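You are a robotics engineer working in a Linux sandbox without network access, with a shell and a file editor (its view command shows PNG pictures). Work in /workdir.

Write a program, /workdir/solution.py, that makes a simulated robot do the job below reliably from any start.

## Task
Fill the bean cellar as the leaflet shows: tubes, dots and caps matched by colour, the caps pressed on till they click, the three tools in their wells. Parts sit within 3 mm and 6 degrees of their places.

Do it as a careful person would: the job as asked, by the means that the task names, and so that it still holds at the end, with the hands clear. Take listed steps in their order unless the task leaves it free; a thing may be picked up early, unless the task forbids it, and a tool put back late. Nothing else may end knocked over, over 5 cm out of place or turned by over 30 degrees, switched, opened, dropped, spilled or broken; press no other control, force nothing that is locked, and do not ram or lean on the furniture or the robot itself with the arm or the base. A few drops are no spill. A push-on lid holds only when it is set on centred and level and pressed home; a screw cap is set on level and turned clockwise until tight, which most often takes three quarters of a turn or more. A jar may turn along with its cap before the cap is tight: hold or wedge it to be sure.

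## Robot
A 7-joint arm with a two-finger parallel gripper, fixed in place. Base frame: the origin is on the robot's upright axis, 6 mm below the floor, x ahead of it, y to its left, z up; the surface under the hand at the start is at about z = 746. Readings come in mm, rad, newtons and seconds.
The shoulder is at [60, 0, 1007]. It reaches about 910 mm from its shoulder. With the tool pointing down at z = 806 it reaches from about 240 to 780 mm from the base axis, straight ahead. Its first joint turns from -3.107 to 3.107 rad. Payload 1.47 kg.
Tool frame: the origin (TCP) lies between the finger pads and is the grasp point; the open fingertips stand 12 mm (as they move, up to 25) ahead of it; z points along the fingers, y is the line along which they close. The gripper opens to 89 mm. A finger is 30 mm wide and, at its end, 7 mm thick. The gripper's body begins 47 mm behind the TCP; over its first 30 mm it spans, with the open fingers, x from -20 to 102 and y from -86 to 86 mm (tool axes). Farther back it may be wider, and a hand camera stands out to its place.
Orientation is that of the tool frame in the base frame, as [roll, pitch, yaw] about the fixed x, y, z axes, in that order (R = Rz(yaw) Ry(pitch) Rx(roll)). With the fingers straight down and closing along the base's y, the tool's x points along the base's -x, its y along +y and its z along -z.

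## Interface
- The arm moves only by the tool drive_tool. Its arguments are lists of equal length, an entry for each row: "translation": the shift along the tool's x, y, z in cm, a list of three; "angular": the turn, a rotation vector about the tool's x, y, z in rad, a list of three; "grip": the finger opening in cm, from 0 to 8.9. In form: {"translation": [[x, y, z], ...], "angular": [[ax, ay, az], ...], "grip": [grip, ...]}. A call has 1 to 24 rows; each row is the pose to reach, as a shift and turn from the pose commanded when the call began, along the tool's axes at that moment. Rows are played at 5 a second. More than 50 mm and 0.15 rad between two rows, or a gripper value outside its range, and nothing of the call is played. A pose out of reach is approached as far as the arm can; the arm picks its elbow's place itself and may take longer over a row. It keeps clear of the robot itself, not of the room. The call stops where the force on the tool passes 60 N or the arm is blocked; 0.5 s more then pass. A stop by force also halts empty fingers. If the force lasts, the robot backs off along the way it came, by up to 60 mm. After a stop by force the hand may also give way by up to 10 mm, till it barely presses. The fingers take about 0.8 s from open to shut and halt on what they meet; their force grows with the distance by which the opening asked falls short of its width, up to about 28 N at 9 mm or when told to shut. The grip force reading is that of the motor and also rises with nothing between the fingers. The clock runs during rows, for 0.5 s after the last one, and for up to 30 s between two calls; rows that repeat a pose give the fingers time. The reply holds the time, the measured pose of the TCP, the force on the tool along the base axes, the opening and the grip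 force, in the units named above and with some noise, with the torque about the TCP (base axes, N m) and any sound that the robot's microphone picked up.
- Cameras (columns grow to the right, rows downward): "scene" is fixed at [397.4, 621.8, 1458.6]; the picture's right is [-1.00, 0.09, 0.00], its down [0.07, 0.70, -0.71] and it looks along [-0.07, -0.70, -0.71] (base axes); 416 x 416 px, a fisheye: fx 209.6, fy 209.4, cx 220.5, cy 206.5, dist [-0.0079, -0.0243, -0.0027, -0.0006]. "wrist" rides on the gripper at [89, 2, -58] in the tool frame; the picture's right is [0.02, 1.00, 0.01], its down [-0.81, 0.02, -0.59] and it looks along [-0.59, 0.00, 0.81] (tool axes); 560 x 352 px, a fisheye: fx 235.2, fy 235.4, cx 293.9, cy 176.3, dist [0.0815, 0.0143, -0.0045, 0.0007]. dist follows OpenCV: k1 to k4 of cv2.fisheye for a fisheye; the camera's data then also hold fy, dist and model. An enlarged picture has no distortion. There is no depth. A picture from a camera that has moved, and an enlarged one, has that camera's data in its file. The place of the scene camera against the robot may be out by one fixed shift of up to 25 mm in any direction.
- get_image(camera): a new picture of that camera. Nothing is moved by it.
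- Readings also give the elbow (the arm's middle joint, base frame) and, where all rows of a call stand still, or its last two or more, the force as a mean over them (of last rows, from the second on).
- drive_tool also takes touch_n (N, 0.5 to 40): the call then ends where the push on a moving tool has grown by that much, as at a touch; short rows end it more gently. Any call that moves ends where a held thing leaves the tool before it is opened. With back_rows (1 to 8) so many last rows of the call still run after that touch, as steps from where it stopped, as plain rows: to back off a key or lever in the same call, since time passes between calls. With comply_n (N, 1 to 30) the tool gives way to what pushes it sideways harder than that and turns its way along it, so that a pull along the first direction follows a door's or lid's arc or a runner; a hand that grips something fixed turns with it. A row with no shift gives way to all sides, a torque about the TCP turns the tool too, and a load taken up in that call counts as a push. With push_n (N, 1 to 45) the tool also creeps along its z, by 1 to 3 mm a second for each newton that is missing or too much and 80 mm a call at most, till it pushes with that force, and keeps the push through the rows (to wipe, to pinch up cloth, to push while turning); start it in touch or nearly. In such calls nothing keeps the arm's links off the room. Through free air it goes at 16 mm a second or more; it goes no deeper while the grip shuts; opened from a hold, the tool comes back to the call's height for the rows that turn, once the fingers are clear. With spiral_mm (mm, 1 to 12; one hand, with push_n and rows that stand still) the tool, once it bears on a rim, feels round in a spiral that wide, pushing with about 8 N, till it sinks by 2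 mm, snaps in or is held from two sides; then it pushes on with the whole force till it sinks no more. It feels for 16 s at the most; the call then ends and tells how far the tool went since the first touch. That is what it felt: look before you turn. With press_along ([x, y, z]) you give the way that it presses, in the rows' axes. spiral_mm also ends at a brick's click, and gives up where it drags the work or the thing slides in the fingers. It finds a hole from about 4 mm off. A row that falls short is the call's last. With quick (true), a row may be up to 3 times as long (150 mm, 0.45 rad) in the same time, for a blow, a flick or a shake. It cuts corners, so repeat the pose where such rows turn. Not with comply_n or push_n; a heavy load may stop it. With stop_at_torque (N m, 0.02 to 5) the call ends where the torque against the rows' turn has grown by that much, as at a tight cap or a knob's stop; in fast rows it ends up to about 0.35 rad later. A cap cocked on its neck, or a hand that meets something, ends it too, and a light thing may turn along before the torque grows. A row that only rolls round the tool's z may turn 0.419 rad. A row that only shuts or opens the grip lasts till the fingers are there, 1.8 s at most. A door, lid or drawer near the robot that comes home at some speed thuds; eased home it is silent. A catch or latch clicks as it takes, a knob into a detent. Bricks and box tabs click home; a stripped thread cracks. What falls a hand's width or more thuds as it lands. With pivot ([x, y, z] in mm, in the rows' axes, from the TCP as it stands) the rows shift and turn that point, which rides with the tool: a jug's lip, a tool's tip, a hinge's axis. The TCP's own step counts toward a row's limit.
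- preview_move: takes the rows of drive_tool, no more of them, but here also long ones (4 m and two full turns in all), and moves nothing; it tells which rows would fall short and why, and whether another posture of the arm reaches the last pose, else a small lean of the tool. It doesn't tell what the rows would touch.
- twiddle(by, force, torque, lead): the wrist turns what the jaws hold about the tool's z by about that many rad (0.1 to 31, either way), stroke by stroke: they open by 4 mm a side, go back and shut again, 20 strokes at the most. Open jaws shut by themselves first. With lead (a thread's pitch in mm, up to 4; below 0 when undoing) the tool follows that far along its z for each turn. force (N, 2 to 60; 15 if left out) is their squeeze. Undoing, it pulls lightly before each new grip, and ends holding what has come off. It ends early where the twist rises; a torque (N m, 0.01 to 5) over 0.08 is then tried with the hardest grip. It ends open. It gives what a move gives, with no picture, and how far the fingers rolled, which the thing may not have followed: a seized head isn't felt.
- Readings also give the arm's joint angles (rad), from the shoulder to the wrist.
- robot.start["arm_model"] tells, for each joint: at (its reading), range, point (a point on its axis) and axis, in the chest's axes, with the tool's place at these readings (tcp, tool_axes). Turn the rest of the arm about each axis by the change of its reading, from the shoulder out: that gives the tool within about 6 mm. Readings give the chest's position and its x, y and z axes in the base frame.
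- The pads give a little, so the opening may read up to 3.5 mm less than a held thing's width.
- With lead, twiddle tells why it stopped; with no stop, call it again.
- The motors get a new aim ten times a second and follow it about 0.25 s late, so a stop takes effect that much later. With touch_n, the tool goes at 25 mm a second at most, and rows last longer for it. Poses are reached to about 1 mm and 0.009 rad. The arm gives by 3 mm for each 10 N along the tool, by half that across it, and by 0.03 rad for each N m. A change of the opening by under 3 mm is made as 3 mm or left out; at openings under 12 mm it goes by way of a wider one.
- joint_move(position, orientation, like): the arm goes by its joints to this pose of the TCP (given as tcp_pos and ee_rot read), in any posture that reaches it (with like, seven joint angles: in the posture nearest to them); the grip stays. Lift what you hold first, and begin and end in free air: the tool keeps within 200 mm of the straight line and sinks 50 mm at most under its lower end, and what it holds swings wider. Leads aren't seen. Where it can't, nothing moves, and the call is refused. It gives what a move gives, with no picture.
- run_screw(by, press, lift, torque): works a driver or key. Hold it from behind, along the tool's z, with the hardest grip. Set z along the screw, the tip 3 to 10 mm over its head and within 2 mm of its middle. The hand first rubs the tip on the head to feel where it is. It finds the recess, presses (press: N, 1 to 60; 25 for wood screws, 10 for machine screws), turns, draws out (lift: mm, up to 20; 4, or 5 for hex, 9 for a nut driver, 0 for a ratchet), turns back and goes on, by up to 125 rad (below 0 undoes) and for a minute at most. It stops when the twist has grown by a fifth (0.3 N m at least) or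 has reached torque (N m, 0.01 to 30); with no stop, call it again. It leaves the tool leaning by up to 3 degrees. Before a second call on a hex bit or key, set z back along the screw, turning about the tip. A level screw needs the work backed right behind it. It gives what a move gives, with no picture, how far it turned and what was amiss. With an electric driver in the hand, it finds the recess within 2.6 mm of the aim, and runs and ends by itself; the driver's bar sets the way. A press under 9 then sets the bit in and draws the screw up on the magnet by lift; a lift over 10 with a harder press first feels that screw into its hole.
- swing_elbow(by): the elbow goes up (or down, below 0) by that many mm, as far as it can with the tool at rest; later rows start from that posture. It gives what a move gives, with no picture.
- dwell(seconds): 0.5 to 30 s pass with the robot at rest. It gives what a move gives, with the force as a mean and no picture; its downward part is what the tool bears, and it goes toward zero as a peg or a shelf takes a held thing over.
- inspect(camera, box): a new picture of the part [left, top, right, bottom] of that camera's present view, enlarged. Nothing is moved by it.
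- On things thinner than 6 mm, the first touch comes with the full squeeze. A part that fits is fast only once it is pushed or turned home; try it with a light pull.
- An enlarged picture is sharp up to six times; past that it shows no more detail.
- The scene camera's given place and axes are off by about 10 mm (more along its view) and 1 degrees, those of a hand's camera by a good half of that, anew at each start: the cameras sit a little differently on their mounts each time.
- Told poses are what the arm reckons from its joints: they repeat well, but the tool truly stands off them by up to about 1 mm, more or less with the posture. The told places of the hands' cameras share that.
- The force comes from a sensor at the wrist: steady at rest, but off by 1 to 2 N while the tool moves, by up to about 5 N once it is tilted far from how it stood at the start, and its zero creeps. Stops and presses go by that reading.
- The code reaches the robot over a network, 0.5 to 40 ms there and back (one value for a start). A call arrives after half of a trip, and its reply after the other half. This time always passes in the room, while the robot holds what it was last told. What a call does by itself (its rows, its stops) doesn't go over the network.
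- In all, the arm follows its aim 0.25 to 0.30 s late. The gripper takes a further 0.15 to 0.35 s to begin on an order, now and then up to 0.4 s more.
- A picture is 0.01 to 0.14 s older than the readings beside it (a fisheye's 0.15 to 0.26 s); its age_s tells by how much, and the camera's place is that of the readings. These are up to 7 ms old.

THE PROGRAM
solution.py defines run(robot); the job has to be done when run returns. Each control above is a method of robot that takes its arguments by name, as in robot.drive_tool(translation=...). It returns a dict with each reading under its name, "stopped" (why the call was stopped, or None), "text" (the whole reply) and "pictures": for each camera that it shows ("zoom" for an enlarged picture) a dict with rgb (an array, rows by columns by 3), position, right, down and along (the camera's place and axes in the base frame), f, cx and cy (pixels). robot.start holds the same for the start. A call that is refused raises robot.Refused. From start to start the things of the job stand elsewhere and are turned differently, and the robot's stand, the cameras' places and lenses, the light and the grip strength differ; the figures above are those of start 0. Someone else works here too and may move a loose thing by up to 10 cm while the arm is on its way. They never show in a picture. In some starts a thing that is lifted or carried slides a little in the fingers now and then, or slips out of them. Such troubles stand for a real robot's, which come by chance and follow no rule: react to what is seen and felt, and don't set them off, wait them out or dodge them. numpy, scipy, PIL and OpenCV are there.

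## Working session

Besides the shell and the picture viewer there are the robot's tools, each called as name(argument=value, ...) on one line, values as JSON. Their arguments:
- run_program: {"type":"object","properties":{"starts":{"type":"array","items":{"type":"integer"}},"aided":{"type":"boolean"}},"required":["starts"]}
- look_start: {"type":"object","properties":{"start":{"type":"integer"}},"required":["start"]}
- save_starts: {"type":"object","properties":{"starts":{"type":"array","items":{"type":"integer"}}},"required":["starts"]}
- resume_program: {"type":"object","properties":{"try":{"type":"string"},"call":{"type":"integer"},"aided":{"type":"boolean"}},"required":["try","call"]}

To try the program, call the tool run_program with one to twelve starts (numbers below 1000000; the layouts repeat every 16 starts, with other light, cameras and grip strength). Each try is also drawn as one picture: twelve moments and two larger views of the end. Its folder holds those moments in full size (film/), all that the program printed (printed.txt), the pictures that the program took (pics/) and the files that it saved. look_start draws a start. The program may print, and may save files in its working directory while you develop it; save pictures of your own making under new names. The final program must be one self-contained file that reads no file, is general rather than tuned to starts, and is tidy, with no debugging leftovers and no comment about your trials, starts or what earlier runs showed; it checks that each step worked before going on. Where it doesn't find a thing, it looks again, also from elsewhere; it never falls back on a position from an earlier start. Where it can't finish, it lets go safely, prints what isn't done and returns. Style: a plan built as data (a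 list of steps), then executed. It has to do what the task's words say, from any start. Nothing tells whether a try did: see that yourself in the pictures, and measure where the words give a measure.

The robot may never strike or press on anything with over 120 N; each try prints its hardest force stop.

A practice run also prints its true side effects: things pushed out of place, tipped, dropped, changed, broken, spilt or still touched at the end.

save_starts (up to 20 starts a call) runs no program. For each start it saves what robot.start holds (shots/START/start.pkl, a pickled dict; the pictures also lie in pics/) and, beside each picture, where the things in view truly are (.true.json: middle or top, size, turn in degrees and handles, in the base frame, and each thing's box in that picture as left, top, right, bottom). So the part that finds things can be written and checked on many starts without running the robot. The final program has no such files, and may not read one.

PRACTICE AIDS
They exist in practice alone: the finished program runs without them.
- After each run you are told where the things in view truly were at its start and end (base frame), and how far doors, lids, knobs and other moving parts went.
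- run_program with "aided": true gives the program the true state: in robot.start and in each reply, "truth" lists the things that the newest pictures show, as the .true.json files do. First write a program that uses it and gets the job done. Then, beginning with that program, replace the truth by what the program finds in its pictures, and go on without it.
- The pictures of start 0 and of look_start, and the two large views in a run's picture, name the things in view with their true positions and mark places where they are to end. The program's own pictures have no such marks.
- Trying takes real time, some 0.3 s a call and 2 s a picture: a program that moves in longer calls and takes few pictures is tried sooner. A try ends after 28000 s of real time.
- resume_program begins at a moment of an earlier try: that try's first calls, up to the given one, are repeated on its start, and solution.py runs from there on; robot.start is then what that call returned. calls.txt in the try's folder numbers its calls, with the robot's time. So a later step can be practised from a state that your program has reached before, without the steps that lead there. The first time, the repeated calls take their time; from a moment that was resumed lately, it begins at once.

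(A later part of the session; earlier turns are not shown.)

```bash
cd /workdir; python3 -c "
import json,pickle,numpy as np
from PIL import Image
for s in range(16):
    d=pickle.load(open(f'shots/{s}/start.pkl','rb'))
    t=json.load(open(f'shots/{s}/pics/000_scene.true.json'))['things']
    print(s,d['tcp_pos'],d['ee_rot'],d['joint angles'],d['pictures']['scene']['position'], d['chest position'])
    for x in t: print('   ',x['name'],x['centre'],x['size'],x['yaw'],x['tilt'],x['foot_top_z'], 'r=%.0f'%np.hypot(x['centre'][0]-60,x['centre'][1]))
ims=[Image.open(f'shots/{s}/pics/000_scene.png') for s in range(16)]
W=Image.new('RGB',(416*4,416*4))
for i,m in enumerate(ims): W.paste(m,(416*(i%4),416*(i//4)))
W.save('pics/scenes.png')
ims=[Image.open(f'shots/{s}/pics/000_wrist.png') for s in range(16)]
W=Image.new('RGB',(560*3,352*6))
for i,m in enumerate(ims): W.paste(m,(560*(i%3),352*(i//3)))
W.save('pics/wrists.png')
"
```

```text
0 [431.3, 181.3, 1003.9] [-3.141, 0.0, 3.138] [1.162, -0.269, -0.642, 2.154, -0.171, 1.208, -2.539] [ 397.4  621.8 1458.6] [0.0, 0.0, 1006.9]
    bean cellar block [515.0, 309.0, 767.0] [283.0, 116.0, 40.0] -31.0 0 [746.0, 787.0] r=550
    red bean tube [603.0, 14.0, 796.0] [30.0, 30.0, 89.0] 86.0 0 [751.0, 840.0] r=543
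    orange bean tube [170.0, 546.0, 791.0] [30.0, 30.0, 89.0] -89.0 0 [746.0, 835.0] r=557
    yellow bean tube [647.0, -34.0, 796.0] [30.0, 30.0, 89.0] 27.0 0 [751.0, 840.0] r=588
    green bean tube [612.0, 111.0, 796.0] [30.0, 30.0, 89.0] 158.0 0 [751.0, 840.0] r=563
    blue bean tube [559.0, 63.0, 796.0] [30.0, 30.0, 89.0] 28.0 0 [751.0, 840.0] r=503
    purple bean tube [656.0, 62.0, 796.0] [30.0, 30.0, 89.0] 142.0 0 [751.0, 840.0] r=599
    bean funnel [243.0, 399.0, 782.0] [51.0, 51.0, 61.0] -109.0 0 [751.0, 812.0] r=439
    bean mister [761.0, 89.0, 789.0] [22.0, 22.0, 75.0] 71.0 0 [751.0, 826.0] r=707
    grinder brush [693.0, 164.0, 794.0] [19.0, 19.0, 85.0] -163.0 0 [751.0, 836.0] r=654
    red tube cap [356.0, 528.0, 772.0] [36.0, 36.0, 18.0] -49.0 0 [762.0, 781.0] r=605
    orange tube cap [249.0, 501.0, 772.0] [36.0, 36.0, 18.0] 112.0 0 [762.0, 781.0] r=535
    yellow tube cap [299.0, 583.0, 772.0] [36.0, 36.0, 18.0] -157.0 0 [762.0, 781.0] r=630
    green tube cap [369.0, 441.0, 772.0] [36.0, 36.0, 18.0] 124.0 0 [762.0, 781.0] r=538
    blue tube cap [401.0, 500.0, 772.0] [36.0, 36.0, 18.0] -26.0 0 [762.0, 781.0] r=605
    purple tube cap [325.0, 484.0, 772.0] [36.0, 36.0, 18.0] 91.0 0 [762.0, 781.0] r=552
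1 [99.0, 460.5, 1066.2] [3.14, 0.0, -3.14] [1.463, -0.059, 0.023, 1.824, 0.002, 1.377, -1.658] [ 388.5  632.9 1286.3] [-0.1, 0.1, 1006.9]
    bean cellar block [482.0, 363.0, 761.0] [280.0, 115.0, 40.0] 48.0 0 [741.0, 781.0] r=557
    red bean tube [662.0, 164.0, 790.0] [30.0, 30.0, 88.0] -11.0 0 [746.0, 834.0] r=624
    orange bean tube [216.0, 691.0, 785.0] [30.0, 30.0, 88.0] 48.0 0 [741.0, 829.0] r=708
    yellow bean tube [612.0, 205.0, 790.0] [30.0, 30.0, 88.0] -35.0 0 [746.0, 834.0] r=589
    green bean tube [617.0, 110.0, 790.0] [30.0, 30.0, 88.0] -131.0 0 [746.0, 834.0] r=568
    blue bean tube [567.0, 152.0, 790.0] [30.0, 30.0, 88.0] 113.0 0 [746.0, 834.0] r=529
    purple bean tube [667.0, 68.0, 790.0] [30.0, 30.0, 88.0] 166.0 0 [746.0, 834.0] r=611
    bean funnel [221.0, 497.0, 776.0] [50.0, 50.0, 60.0] 140.0 0 [746.0, 806.0] r=522
    bean mister [761.0, 204.0, 783.0] [22.0, 22.0, 74.0] 9.0 0 [746.0, 820.0] r=730
    grinder brush [685.0, 269.0, 788.0] [19.0, 19.0, 84.0] 90.0 0 [746.0, 830.0] r=680
    red tube cap [308.0, 561.0, 766.0] [36.0, 36.0, 18.0] -7.0 0 [757.0, 775.0] r=613
    orange tube cap [295.0, 640.0, 766.0] [36.0, 36.0, 18.0] 6.0 0 [757.0, 775.0] r=682
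    yellow tube cap [251.0, 591.0, 766.0] [36.0, 36.0, 18.0] 77.0 0 [757.0, 775.0] r=621
    green tube cap [325.0, 511.0, 766.0] [36.0, 36.0, 18.0] 142.0 0 [757.0, 775.0] r=576
    blue tube cap [373.0, 540.0, 766.0] [36.0, 36.0, 18.0] 84.0 0 [757.0, 775.0] r=624
    purple tube cap [347.0, 611.0, 766.0] [36.0, 36.0, 18.0] -147.0 0 [757.0, 775.0] r=675
2 [256.0, 271.3, 1008.9] [-3.141, 0.0, -3.141] [0.946, -0.487, -0.002, 2.381, -0.002, 1.248, -2.196] [ 376.2  482.4 1284.6] [-0.2, -0.1, 1007.0]
    bean cellar block [396.0, 279.0, 753.0] [271.0, 111.0, 39.0] 55.0 0 [733.0, 772.0] r=437
    red bean tube [344.0, 499.0, 781.0] [29.0, 29.0, 85.0] -87.0 0 [738.0, 823.0] r=574
    orange bean tube [205.0, 532.0, 781.0] [29.0, 29.0, 85.0] -157.0 0 [738.0, 823.0] r=551
    yellow bean tube [252.0, 490.0, 781.0] [29.0, 29.0, 85.0] -28.0 0 [738.0, 823.0] r=526
    green bean tube [297.0, 541.0, 781.0] [29.0, 29.0, 85.0] -177.0 0 [738.0, 823.0] r=591
    blue bean tube [299.0, 449.0, 781.0] [29.0, 29.0, 85.0] -133.0 0 [738.0, 823.0] r=509
    purple bean tube [250.0, 583.0, 781.0] [29.0, 29.0, 85.0] -40.0 0 [738.0, 823.0] r=613
    bean funnel [720.0, 125.0, 767.0] [48.0, 48.0, 58.0] 74.0 0 [738.0, 796.0] r=672
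    bean mister [161.0, 581.0, 769.0] [21.0, 21.0, 72.0] -146.0 0 [733.0, 805.0] r=590
    grinder brush [227.0, 390.0, 779.0] [18.0, 18.0, 81.0] 43.0 0 [738.0, 819.0] r=424
    red tube cap [613.0, -14.0, 757.0] [35.0, 35.0, 17.0] 77.0 0 [749.0, 766.0] r=553
    orange tube cap [650.0, 51.0, 757.0] [35.0, 35.0, 17.0] -61.0 0 [749.0, 766.0] r=592
    yellow tube cap [623.0, 91.0, 757.0] [35.0, 35.0, 17.0] -24.0 0 [749.0, 766.0] r=570
    green tube cap [652.0, -42.0, 757.0] [35.0, 35.0, 17.0] 80.0 0 [749.0, 766.0] r=593
    blue tube cap [585.0, 40.0, 757.0] [35.0, 35.0, 17.0] -24.0 0 [749.0, 766.0] r=527
    purple tube cap [690.0, 14.0, 757.0] [35.0, 35.0, 17.0] 32.0 0 [749.0, 766.0] r=630
3 [416.7, -202.3, 1085.5] [-3.14, 0.002, 3.14] [-0.764, -0.239, 0.216, 1.946, 0.051, 1.428, 2.581] [ 377.   631.4 1299.5] [-0.1, -0.1, 1006.7]
    bean cellar block [473.0, -124.0, 765.0] [296.0, 122.0, 42.0] -15.0 0 [744.0, 786.0] r=431
    red bean tube [554.0, 202.0, 796.0] [32.0, 32.0, 93.0] -70.0 0 [749.0, 842.0] r=534
    orange bean tube [458.0, 285.0, 790.0] [32.0, 32.0, 93.0] -145.0 0 [744.0, 837.0] r=490
    yellow bean tube [474.0, 140.0, 796.0] [32.0, 32.0, 93.0] 42.0 0 [749.0, 842.0] r=437
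    green bean tube [616.0, 91.0, 790.0] [32.0, 32.0, 93.0] -39.0 0 [744.0, 837.0] r=563
    blue bean tube [547.0, 133.0, 796.0] [32.0, 32.0, 93.0] 19.0 0 [749.0, 842.0] r=505
    purple bean tube [467.0, 72.0, 796.0] [32.0, 32.0, 93.0] 0.0 0 [749.0, 842.0] r=413
    bean funnel [576.0, -424.0, 781.0] [53.0, 53.0, 63.0] -107.0 0 [749.0, 812.0] r=668
    bean mister [530.0, 285.0, 783.0] [23.0, 23.0, 78.0] -85.0 0 [744.0, 822.0] r=550
    grinder brush [369.0, 97.0, 793.0] [20.0, 20.0, 89.0] -128.0 0 [749.0, 838.0] r=324
    red tube cap [488.0, -326.0, 770.0] [38.0, 38.0, 19.0] 167.0 0 [761.0, 780.0] r=538
    orange tube cap [448.0, -467.0, 770.0] [38.0, 38.0, 19.0] 22.0 0 [761.0, 780.0] r=607
    yellow tube cap [371.0, -489.0, 770.0] [38.0, 38.0, 19.0] -41.0 0 [761.0, 780.0] r=580
    green tube cap [380.0, -418.0, 770.0] [38.0, 38.0, 19.0] 67.0 0 [761.0, 780.0] r=526
    blue tube cap [423.0, -322.0, 770.0] [38.0, 38.0, 19.0] -71.0 0 [761.0, 780.0] r=485
    purple tube cap [477.0, -404.0, 770.0] [38.0, 38.0, 19.0] 74.0 0 [761.0, 780.0] r=581
4 [293.6, 344.9, 1037.2] [3.142, 0.0, -3.141] [0.969, -0.209, 0.005, 2.061, 0.002, 1.29, -2.168] [  88.4  653.9 1312.1] [0.1, -0.0, 1007.0]
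    bean cellar block [540.0, 379.0, 765.0] [260.0, 107.0, 37.0] 9.0 0 [746.0, 783.0] r=612
    red bean tube [323.0, 667.0, 792.0] [28.0, 28.0, 82.0] 145.0 0 [751.0, 833.0] r=717
    orange bean tube [234.0, 659.0, 787.0] [28.0, 28.0, 82.0] -50.0 0 [746.0, 828.0] r=682
    yellow bean tube [390.0, 546.0, 792.0] [28.0, 28.0, 82.0] -138.0 0 [751.0, 833.0] r=638
    green bean tube [497.0, 636.0, 787.0] [28.0, 28.0, 82.0] 52.0 0 [746.0, 828.0] r=772
    blue bean tube [374.0, 634.0, 792.0] [28.0, 28.0, 82.0] -162.0 0 [751.0, 833.0] r=707
    purple bean tube [339.0, 579.0, 792.0] [28.0, 28.0, 82.0] 107.0 0 [751.0, 833.0] r=643
    bean funnel [751.0, 239.0, 779.0] [47.0, 47.0, 56.0] 147.0 0 [751.0, 806.0] r=731
    bean mister [172.0, 582.0, 780.0] [20.0, 20.0, 69.0] 159.0 0 [746.0, 815.0] r=593
    grinder brush [330.0, 480.0, 790.0] [18.0, 18.0, 78.0] -41.0 0 [751.0, 829.0] r=551
    red tube cap [692.0, 148.0, 769.0] [33.0, 33.0, 17.0] -112.0 0 [761.0, 778.0] r=649
    orange tube cap [598.0, 149.0, 769.0] [33.0, 33.0, 17.0] 122.0 0 [761.0, 778.0] r=558
    yellow tube cap [628.0, 111.0, 769.0] [33.0, 33.0, 17.0] 13.0 0 [761.0, 778.0] r=579
    green tube cap [748.0, 139.0, 769.0] [33.0, 33.0, 17.0] 117.0 0 [761.0, 778.0] r=702
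    blue tube cap [630.0, 202.0, 769.0] [33.0, 33.0, 17.0] -160.0 0 [761.0, 778.0] r=605
    purple tube cap [712.0, 85.0, 769.0] [33.0, 33.0, 17.0] -10.0 0 [761.0, 778.0] r=658
5 [234.1, 320.3, 1033.1] [3.142, 0.0, 3.138] [1.089, -0.387, -0.014, 2.234, -0.005, 1.295, -2.061] [ 251.3 -484.3 1464.5] [0.0, -0.0, 1006.9]
    bean cellar block [552.0, 301.0, 763.0] [294.0, 121.0, 42.0] 37.0 0 [742.0, 784.0] r=577
    red bean tube [345.0, 492.0, 793.0] [31.0, 31.0, 92.0] 124.0 0 [747.0, 839.0] r=569
    orange bean tube [309.0, 550.0, 793.0] [31.0, 31.0, 92.0] -5.0 0 [747.0, 839.0] r=604
    yellow bean tube [407.0, 531.0, 793.0] [31.0, 31.0, 92.0] 123.0 0 [747.0, 839.0] r=634
    green bean tube [560.0, 468.0, 788.0] [31.0, 31.0, 92.0] 55.0 0 [742.0, 834.0] r=685
    blue bean tube [382.0, 434.0, 793.0] [31.0, 31.0, 92.0] 119.0 0 [747.0, 839.0] r=540
    purple bean tube [371.0, 589.0, 793.0] [31.0, 31.0, 92.0] -64.0 0 [747.0, 839.0] r=666
    bean funnel [811.0, 146.0, 778.0] [52.0, 52.0, 63.0] -176.0 0 [747.0, 810.0] r=765
    bean mister [233.0, 483.0, 786.0] [23.0, 23.0, 78.0] 19.0 0 [747.0, 824.0] r=513
    grinder brush [289.0, 394.0, 791.0] [20.0, 20.0, 88.0] -44.0 0 [747.0, 835.0] r=456
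    red tube cap [658.0, 55.0, 768.0] [38.0, 38.0, 19.0] 119.0 0 [758.0, 777.0] r=601
    orange tube cap [668.0, 146.0, 768.0] [38.0, 38.0, 19.0] -115.0 0 [758.0, 777.0] r=625
    yellow tube cap [622.0, 97.0, 768.0] [38.0, 38.0, 19.0] 167.0 0 [758.0, 777.0] r=570
    green tube cap [708.0, -33.0, 768.0] [38.0, 38.0, 19.0] -45.0 0 [758.0, 777.0] r=649
    blue tube cap [758.0, 16.0, 768.0] [38.0, 38.0, 19.0] 156.0 0 [758.0, 777.0] r=698
    purple tube cap [720.0, 106.0, 768.0] [38.0, 38.0, 19.0] 104.0 0 [758.0, 777.0] r=668
6 [440.6, 118.5, 1013.1] [-3.141, 0.0, 3.142] [1.613, -0.648, -1.04, 2.149, -0.557, 1.389, -2.354] [ 374.5 -634.4 1449.8] [-0.0, 0.0, 1007.0]
    bean cellar block [480.0, 198.0, 757.0] [279.0, 115.0, 40.0] -4.0 0 [737.0, 777.0] r=464
    red bean tube [851.0, 117.0, 786.0] [30.0, 30.0, 88.0] 17.0 0 [742.0, 829.0] r=800
    orange bean tube [199.0, 503.0, 781.0] [30.0, 30.0, 88.0] 123.0 0 [737.0, 824.0] r=522
    yellow bean tube [254.0, 568.0, 781.0] [30.0, 30.0, 88.0] -135.0 0 [737.0, 824.0] r=600
    green bean tube [809.0, 62.0, 786.0] [30.0, 30.0, 88.0] -145.0 0 [742.0, 829.0] r=752
    blue bean tube [757.0, 100.0, 786.0] [30.0, 30.0, 88.0] -90.0 0 [742.0, 829.0] r=704
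    purple bean tube [799.0, 156.0, 786.0] [30.0, 30.0, 88.0] 98.0 0 [742.0, 829.0] r=755
    bean funnel [341.0, 467.0, 772.0] [50.0, 50.0, 60.0] 49.0 0 [742.0, 801.0] r=545
    bean mister [706.0, 139.0, 779.0] [22.0, 22.0, 74.0] 159.0 0 [742.0, 815.0] r=661
    grinder brush [740.0, -5.0, 784.0] [19.0, 19.0, 84.0] -71.0 0 [742.0, 825.0] r=680
    red tube cap [347.0, 339.0, 762.0] [36.0, 36.0, 18.0] 137.0 0 [753.0, 771.0] r=444
    orange tube cap [316.0, 282.0, 762.0] [36.0, 36.0, 18.0] -60.0 0 [753.0, 771.0] r=381
    yellow tube cap [221.0, 409.0, 762.0] [36.0, 36.0, 18.0] -46.0 0 [753.0, 771.0] r=440
    green tube cap [246.0, 315.0, 762.0] [36.0, 36.0, 18.0] 38.0 0 [753.0, 771.0] r=366
    blue tube cap [299.0, 383.0, 762.0] [36.0, 36.0, 18.0] 180.0 0 [753.0, 771.0] r=451
    purple tube cap [178.0, 349.0, 762.0] [36.0, 36.0, 18.0] -108.0 0 [753.0, 771.0] r=368
7 [106.1, 434.3, 1096.9] [-3.141, 0.0, 3.14] [1.443, -0.138, 0.021, 1.82, 0.003, 1.459, -1.677] [ 213.8  613.5 1304.2] [0.0, 0.0, 1006.9]
    bean cellar block [478.0, 323.0, 761.0] [266.0, 109.0, 38.0] -58.0 0 [742.0, 780.0] r=528
    red bean tube [620.0, 35.0, 789.0] [28.0, 28.0, 84.0] -172.0 0 [747.0, 830.0] r=561
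    orange bean tube [551.0, 137.0, 789.0] [28.0, 28.0, 84.0] -172.0 0 [747.0, 830.0] r=510
    yellow bean tube [190.0, 635.0, 784.0] [28.0, 28.0, 84.0] -128.0 0 [742.0, 826.0] r=648
    green bean tube [586.0, 86.0, 789.0] [28.0, 28.0, 84.0] -14.0 0 [747.0, 830.0] r=533
    blue bean tube [675.0, 72.0, 789.0] [28.0, 28.0, 84.0] 53.0 0 [747.0, 830.0] r=619
    purple bean tube [641.0, 123.0, 789.0] [28.0, 28.0, 84.0] -37.0 0 [747.0, 830.0] r=594
    bean funnel [266.0, 517.0, 775.0] [47.0, 47.0, 57.0] -3.0 0 [747.0, 804.0] r=557
    bean mister [484.0, 75.0, 782.0] [21.0, 21.0, 70.0] -61.0 0 [747.0, 817.0] r=431
    grinder brush [537.0, -4.0, 787.0] [18.0, 18.0, 80.0] -40.0 0 [747.0, 827.0] r=477
    red tube cap [199.0, 439.0, 766.0] [34.0, 34.0, 17.0] 146.0 0 [757.0, 774.0] r=460
    orange tube cap [227.0, 344.0, 766.0] [34.0, 34.0, 17.0] 178.0 0 [757.0, 774.0] r=382
    yellow tube cap [134.0, 435.0, 766.0] [34.0, 34.0, 17.0] -43.0 0 [757.0, 774.0] r=441
    green tube cap [239.0, 404.0, 766.0] [34.0, 34.0, 17.0] 134.0 0 [757.0, 774.0] r=442
    blue tube cap [138.0, 484.0, 766.0] [34.0, 34.0, 17.0] -164.0 0 [757.0, 774.0] r=490
    purple tube cap [188.0, 393.0, 766.0] [34.0, 34.0, 17.0] 15.0 0 [757.0, 774.0] r=413
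8 [411.2, -340.5, 1067.9] [3.142, 0.0, -3.141] [-1.288, 0.04, 0.532, 1.71, -0.021, 1.396, 2.389] [ 426.3  469.8 1317.9] [-0.1, -0.0, 1007.1]
    bean cellar block [461.0, -303.0, 762.0] [261.0, 107.0, 37.0] 141.0 0 [744.0, 781.0] r=503
    red bean tube [475.0, 60.0, 789.0] [28.0, 28.0, 82.0] 129.0 0 [748.0, 830.0] r=419
    orange bean tube [538.0, -2.0, 789.0] [28.0, 28.0, 82.0] 123.0 0 [748.0, 830.0] r=478
    yellow bean tube [471.0, -61.0, 789.0] [28.0, 28.0, 82.0] 12.0 0 [748.0, 830.0] r=416
    green bean tube [596.0, -159.0, 785.0] [28.0, 28.0, 82.0] 152.0 0 [744.0, 826.0] r=559
    blue bean tube [473.0, 0.0, 789.0] [28.0, 28.0, 82.0] -100.0 0 [748.0, 830.0] r=413
    purple bean tube [540.0, 58.0, 789.0] [28.0, 28.0, 82.0] -50.0 0 [748.0, 830.0] r=483
    bean funnel [463.0, -543.0, 776.0] [47.0, 47.0, 56.0] -21.0 0 [748.0, 804.0] r=676
    bean mister [384.0, 139.0, 778.0] [21.0, 21.0, 69.0] 111.0 0 [743.0, 813.0] r=353
    grinder brush [383.0, -44.0, 787.0] [18.0, 18.0, 78.0] -179.0 0 [748.0, 827.0] r=326
    red tube cap [312.0, -488.0, 767.0] [34.0, 34.0, 17.0] -73.0 0 [758.0, 775.0] r=549
    orange tube cap [392.0, -606.0, 767.0] [34.0, 34.0, 17.0] -2.0 0 [758.0, 775.0] r=691
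    yellow tube cap [383.0, -534.0, 767.0] [34.0, 34.0, 17.0] -67.0 0 [758.0, 775.0] r=624
    green tube cap [319.0, -636.0, 767.0] [34.0, 34.0, 17.0] 160.0 0 [758.0, 775.0] r=687
    blue tube cap [358.0, -486.0, 767.0] [34.0, 34.0, 17.0] -135.0 0 [758.0, 775.0] r=570
    purple tube cap [299.0, -573.0, 767.0] [34.0, 34.0, 17.0] -52.0 0 [758.0, 775.0] r=621
9 [397.9, 356.4, 1076.3] [-3.141, 0.0, 3.141] [0.789, 0.042, 0.024, 1.677, 0.0, 1.421, -2.328] [ 378.9  481.5 1287.4] [0.0, -0.0, 1007.0]
    bean cellar block [406.0, 279.0, 755.0] [290.0, 119.0, 41.0] -43.0 0 [734.0, 776.0] r=444
    red bean tube [597.0, 181.0, 785.0] [31.0, 31.0, 91.0] 172.0 0 [739.0, 830.0] r=567
    orange bean tube [647.0, 135.0, 785.0] [31.0, 31.0, 91.0] -115.0 0 [739.0, 830.0] r=602
    yellow bean tube [647.0, 234.0, 785.0] [31.0, 31.0, 91.0] 124.0 0 [739.0, 830.0] r=632
    green bean tube [382.0, 484.0, 780.0] [31.0, 31.0, 91.0] 51.0 0 [734.0, 825.0] r=581
    blue bean tube [696.0, 188.0, 785.0] [31.0, 31.0, 91.0] 55.0 0 [739.0, 830.0] r=663
    purple bean tube [696.0, 89.0, 785.0] [31.0, 31.0, 91.0] -13.0 0 [739.0, 830.0] r=642
    bean funnel [229.0, 555.0, 770.0] [52.0, 52.0, 62.0] -174.0 0 [739.0, 801.0] r=580
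    bean mister [542.0, 98.0, 778.0] [23.0, 23.0, 77.0] -3.0 0 [739.0, 816.0] r=492
    grinder brush [617.0, 28.0, 783.0] [20.0, 20.0, 87.0] 169.0 0 [739.0, 826.0] r=558
    red tube cap [218.0, 432.0, 760.0] [37.0, 37.0, 19.0] 147.0 0 [751.0, 769.0] r=460
    orange tube cap [133.0, 521.0, 760.0] [37.0, 37.0, 19.0] -125.0 0 [751.0, 769.0] r=526
    yellow tube cap [123.0, 424.0, 760.0] [37.0, 37.0, 19.0] 28.0 0 [751.0, 769.0] r=429
    green tube cap [150.0, 375.0, 760.0] [37.0, 37.0, 19.0] 0.0 0 [751.0, 769.0] r=386
    blue tube cap [80.0, 476.0, 760.0] [37.0, 37.0, 19.0] -101.0 0 [751.0, 769.0] r=476
    purple tube cap [162.0, 466.0, 760.0] [37.0, 37.0, 19.0] 78.0 0 [751.0, 769.0] r=477
10 [427.7, 189.8, 1004.7] [-3.14, 0.0, -3.141] [1.234, -0.276, -0.686, 2.15, -0.187, 1.213, -2.508] [ 393.3  615.  1452. ] [0.1, 0.1, 1007.0]
    bean cellar block [463.0, 231.0, 751.0] [274.0, 112.0, 39.0] 35.0 0 [732.0, 771.0] r=465
    red bean tube [381.0, 442.0, 779.0] [29.0, 29.0, 86.0] -180.0 0 [736.0, 822.0] r=546
    orange bean tube [339.0, 489.0, 779.0] [29.0, 29.0, 86.0] -14.0 0 [736.0, 822.0] r=563
    yellow bean tube [288.0, 443.0, 779.0] [29.0, 29.0, 86.0] -114.0 0 [736.0, 822.0] r=498
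    green bean tube [460.0, 445.0, 775.0] [29.0, 29.0, 86.0] 105.0 0 [732.0, 818.0] r=598
    blue bean tube [331.0, 396.0, 779.0] [29.0, 29.0, 86.0] 131.0 0 [736.0, 822.0] r=480
    purple bean tube [373.0, 349.0, 779.0] [29.0, 29.0, 86.0] -16.0 0 [736.0, 822.0] r=469
    bean funnel [779.0, 35.0, 766.0] [49.0, 49.0, 59.0] 78.0 0 [736.0, 795.0] r=720
    bean mister [186.0, 437.0, 768.0] [21.0, 21.0, 72.0] 117.0 0 [732.0, 804.0] r=455
    grinder brush [295.0, 297.0, 778.0] [19.0, 19.0, 82.0] -161.0 0 [736.0, 819.0] r=379
    red tube cap [734.0, -58.0, 756.0] [35.0, 35.0, 18.0] -166.0 0 [747.0, 765.0] r=676
    orange tube cap [669.0, -103.0, 756.0] [35.0, 35.0, 18.0] -95.0 0 [747.0, 765.0] r=618
    yellow tube cap [647.0, -49.0, 756.0] [35.0, 35.0, 18.0] 67.0 0 [747.0, 765.0] r=589
    green tube cap [707.0, -8.0, 756.0] [35.0, 35.0, 18.0] 42.0 0 [747.0, 765.0] r=647
    blue tube cap [608.0, -2.0, 756.0] [35.0, 35.0, 18.0] 70.0 0 [747.0, 765.0] r=548
    purple tube cap [658.0, 5.0, 756.0] [35.0, 35.0, 18.0] -8.0 0 [747.0, 765.0] r=598
11 [128.8, 517.5, 1089.3] [3.14, 0.0, -3.141] [1.428, 0.157, 0.014, 1.499, -0.002, 1.484, -1.702] [ 373.6  512.6 1449.1] [-0.1, 0.1, 1006.9]
    bean cellar block [486.0, 291.0, 755.0] [297.0, 122.0, 42.0] -120.0 0 [734.0, 776.0] r=516
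    red bean tube [333.0, 475.0, 785.0] [32.0, 32.0, 93.0] 146.0 0 [739.0, 832.0] r=548
    orange bean tube [284.0, 624.0, 785.0] [32.0, 32.0, 93.0] 172.0 0 [739.0, 832.0] r=663
    yellow bean tube [334.0, 576.0, 785.0] [32.0, 32.0, 93.0] -119.0 0 [739.0, 832.0] r=638
    green bean tube [398.0, 448.0, 780.0] [32.0, 32.0, 93.0] 37.0 0 [734.0, 827.0] r=561
    blue bean tube [233.0, 570.0, 785.0] [32.0, 32.0, 93.0] -79.0 0 [739.0, 832.0] r=596
    purple bean tube [283.0, 523.0, 785.0] [32.0, 32.0, 93.0] 170.0 0 [739.0, 832.0] r=569
    bean mister [239.0, 656.0, 773.0] [23.0, 23.0, 78.0] 124.0 0 [734.0, 812.0] r=680
    grinder brush [252.0, 413.0, 783.0] [20.0, 20.0, 89.0] -142.0 0 [739.0, 828.0] r=455
    red tube cap [716.0, 0.0, 760.0] [38.0, 38.0, 19.0] -167.0 0 [751.0, 770.0] r=656
    yellow tube cap [592.0, 53.0, 760.0] [38.0, 38.0, 19.0] 77.0 0 [751.0, 770.0] r=535
    purple tube cap [654.0, 22.0, 760.0] [38.0, 38.0, 19.0] -19.0 0 [751.0, 770.0] r=594
    bean tube board [268.0, 507.0, 742.0] [222.0, 275.0, 17.0] -44.0 0 [734.0, 751.0] r=548
12 [379.3, 95.8, 1068.0] [-3.14, -0.002, 3.14] [1.194, -0.665, -0.642, 2.196, -0.38, 1.513, -2.454] [ 250.2 -633.9 1458.6] [0.0, 0.1, 1007.0]
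    bean cellar block [504.0, 389.0, 761.0] [265.0, 109.0, 38.0] -76.0 0 [742.0, 780.0] r=590
    red bean tube [294.0, 465.0, 788.0] [28.0, 28.0, 83.0] -46.0 0 [747.0, 830.0] r=521
    orange bean tube [255.0, 512.0, 788.0] [28.0, 28.0, 83.0] 10.0 0 [747.0, 830.0] r=548
    yellow bean tube [185.0, 648.0, 784.0] [28.0, 28.0, 83.0] -119.0 0 [742.0, 825.0] r=660
    green bean tube [414.0, 584.0, 784.0] [28.0, 28.0, 83.0] -62.0 0 [742.0, 825.0] r=683
    blue bean tube [307.0, 554.0, 788.0] [28.0, 28.0, 83.0] -31.0 0 [747.0, 830.0] r=607
    purple bean tube [217.0, 560.0, 788.0] [28.0, 28.0, 83.0] 90.0 0 [747.0, 830.0] r=582
    bean funnel [690.0, 183.0, 775.0] [47.0, 47.0, 57.0] 22.0 0 [747.0, 804.0] r=656
    bean mister [141.0, 600.0, 777.0] [21.0, 21.0, 70.0] -161.0 0 [742.0, 812.0] r=605
    grinder brush [216.0, 419.0, 787.0] [18.0, 18.0, 79.0] 112.0 0 [747.0, 826.0] r=447
    red tube cap [574.0, 73.0, 766.0] [34.0, 34.0, 17.0] -165.0 0 [757.0, 774.0] r=519
    orange tube cap [633.0, 147.0, 766.0] [34.0, 34.0, 17.0] 49.0 0 [757.0, 774.0] r=592
    yellow tube cap [637.0, 79.0, 766.0] [34.0, 34.0, 17.0] -149.0 0 [757.0, 774.0] r=582
    green tube cap [613.0, 12.0, 766.0] [34.0, 34.0, 17.0] -13.0 0 [757.0, 774.0] r=553
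    blue tube cap [589.0, 164.0, 766.0] [34.0, 34.0, 17.0] 111.0 0 [757.0, 774.0] r=554
    purple tube cap [532.0, 100.0, 766.0] [34.0, 34.0, 17.0] -131.0 0 [757.0, 774.0] r=482
13 [401.1, 108.7, 1111.5] [3.142, 0.0, 3.141] [0.939, -0.457, -0.471, 2.009, -0.202, 1.548, -2.627] [  73.7 -633.1 1302.2] [0.0, -0.1, 1006.7]
    bean cellar block [596.0, 263.0, 769.0] [285.0, 117.0, 41.0] -139.0 0 [749.0, 790.0] r=597
    red bean tube [431.0, 426.0, 799.0] [31.0, 31.0, 90.0] 105.0 0 [754.0, 844.0] r=565
    orange bean tube [279.0, 588.0, 794.0] [31.0, 31.0, 90.0] 94.0 0 [749.0, 839.0] r=627
    yellow bean tube [382.0, 670.0, 794.0] [31.0, 31.0, 90.0] 28.0 0 [749.0, 839.0] r=743
    green bean tube [450.0, 521.0, 799.0] [31.0, 31.0, 90.0] -30.0 0 [754.0, 844.0] r=651
    blue bean tube [392.0, 480.0, 799.0] [31.0, 31.0, 90.0] 120.0 0 [754.0, 844.0] r=584
    purple bean tube [489.0, 467.0, 799.0] [31.0, 31.0, 90.0] 112.0 0 [754.0, 844.0] r=634
    bean funnel [828.0, 119.0, 785.0] [51.0, 51.0, 61.0] 155.0 0 [754.0, 815.0] r=777
    bean mister [284.0, 465.0, 792.0] [22.0, 22.0, 75.0] -113.0 0 [754.0, 829.0] r=516
    grinder brush [343.0, 382.0, 797.0] [19.0, 19.0, 86.0] -129.0 0 [754.0, 840.0] r=475
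    red tube cap [713.0, 110.0, 774.0] [37.0, 37.0, 18.0] 18.0 0 [765.0, 784.0] r=662
    orange tube cap [747.0, 59.0, 774.0] [37.0, 37.0, 18.0] -116.0 0 [765.0, 784.0] r=690
    yellow tube cap [777.0, -10.0, 774.0] [37.0, 37.0, 18.0] 126.0 0 [765.0, 784.0] r=717
    green tube cap [664.0, 87.0, 774.0] [37.0, 37.0, 18.0] -29.0 0 [765.0, 784.0] r=610
    blue tube cap [696.0, 32.0, 774.0] [37.0, 37.0, 18.0] 144.0 0 [765.0, 784.0] r=637
    purple tube cap [724.0, -34.0, 774.0] [37.0, 37.0, 18.0] -3.0 0 [765.0, 784.0] r=665
14 [405.0, 224.2, 1063.4] [3.142, 0.0, 3.141] [0.923, -0.243, -0.305, 2.007, -0.075, 1.368, -2.499] [ 219.7  612.9 1314.6] [0.2, -0.0, 1006.9]
    bean cellar block [457.0, 268.0, 770.0] [281.0, 115.0, 40.0] -33.0 0 [750.0, 790.0] r=479
    red bean tube [337.0, 585.0, 799.0] [30.0, 30.0, 88.0] -135.0 0 [755.0, 843.0] r=647
    orange bean tube [325.0, 438.0, 799.0] [30.0, 30.0, 88.0] 97.0 0 [755.0, 843.0] r=512
    yellow bean tube [299.0, 497.0, 799.0] [30.0, 30.0, 88.0] -159.0 0 [755.0, 843.0] r=551
    green bean tube [495.0, 477.0, 794.0] [30.0, 30.0, 88.0] 39.0 0 [750.0, 838.0] r=646
    blue bean tube [272.0, 557.0, 799.0] [30.0, 30.0, 88.0] -93.0 0 [755.0, 843.0] r=596
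    purple bean tube [363.0, 526.0, 799.0] [30.0, 30.0, 88.0] -75.0 0 [755.0, 843.0] r=607
    bean funnel [714.0, 39.0, 785.0] [50.0, 50.0, 60.0] -106.0 0 [755.0, 815.0] r=655
    bean mister [247.0, 617.0, 787.0] [22.0, 22.0, 74.0] 78.0 0 [750.0, 824.0] r=645
    grinder brush [232.0, 413.0, 797.0] [19.0, 19.0, 84.0] 81.0 0 [755.0, 839.0] r=447
    red tube cap [563.0, -94.0, 775.0] [36.0, 36.0, 18.0] -29.0 0 [766.0, 784.0] r=512
    orange tube cap [519.0, 29.0, 775.0] [36.0, 36.0, 18.0] 108.0 0 [766.0, 784.0] r=460
    yellow tube cap [605.0, 56.0, 775.0] [36.0, 36.0, 18.0] 171.0 0 [766.0, 784.0] r=548
    green tube cap [561.0, -26.0, 775.0] [36.0, 36.0, 18.0] -131.0 0 [766.0, 784.0] r=502
    blue tube cap [647.0, -60.0, 775.0] [36.0, 36.0, 18.0] 79.0 0 [766.0, 784.0] r=590
    purple tube cap [611.0, -9.0, 775.0] [36.0, 36.0, 18.0] 62.0 0 [766.0, 784.0] r=551
15 [415.8, 335.1, 1078.9] [-3.141, 0.0, 3.142] [0.724, 0.035, 0.031, 1.681, -0.002, 1.428, -2.386] [  79.   638.5 1294.1] [0.0, -0.1, 1007.2]
    bean cellar block [494.0, 203.0, 758.0] [297.0, 122.0, 42.0] -53.0 0 [736.0, 779.0] r=479
    red bean tube [278.0, 487.0, 788.0] [32.0, 32.0, 93.0] 25.0 0 [742.0, 835.0] r=534
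    orange bean tube [328.0, 339.0, 788.0] [32.0, 32.0, 93.0] -84.0 0 [742.0, 835.0] r=432
    yellow bean tube [227.0, 433.0, 788.0] [32.0, 32.0, 93.0] 59.0 0 [742.0, 835.0] r=464
    green bean tube [485.0, 373.0, 783.0] [32.0, 32.0, 93.0] -102.0 0 [736.0, 830.0] r=565
    blue bean tube [278.0, 386.0, 788.0] [32.0, 32.0, 93.0] -56.0 0 [742.0, 835.0] r=443
    purple bean tube [328.0, 440.0, 788.0] [32.0, 32.0, 93.0] 6.0 0 [742.0, 835.0] r=515
    bean funnel [762.0, 57.0, 773.0] [53.0, 53.0, 64.0] 141.0 0 [742.0, 805.0] r=704
    bean mister [182.0, 466.0, 776.0] [23.0, 23.0, 78.0] -26.0 0 [736.0, 815.0] r=482
    grinder brush [248.0, 276.0, 786.0] [20.0, 20.0, 89.0] 61.0 0 [742.0, 831.0] r=334
    red tube cap [652.0, -15.0, 763.0] [38.0, 38.0, 19.0] -107.0 0 [753.0, 772.0] r=592
    orange tube cap [614.0, -50.0, 763.0] [38.0, 38.0, 19.0] 29.0 0 [753.0, 772.0] r=556
    yellow tube cap [578.0, 14.0, 763.0] [38.0, 38.0, 19.0] 18.0 0 [753.0, 772.0] r=518
    green tube cap [740.0, -45.0, 763.0] [38.0, 38.0, 19.0] 175.0 0 [753.0, 772.0] r=681
    blue tube cap [666.0, -132.0, 763.0] [38.0, 38.0, 19.0] 43.0 0 [753.0, 772.0] r=620
    purple tube cap [648.0, 38.0, 763.0] [38.0, 38.0, 19.0] 60.0 0 [753.0, 772.0] r=589
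```

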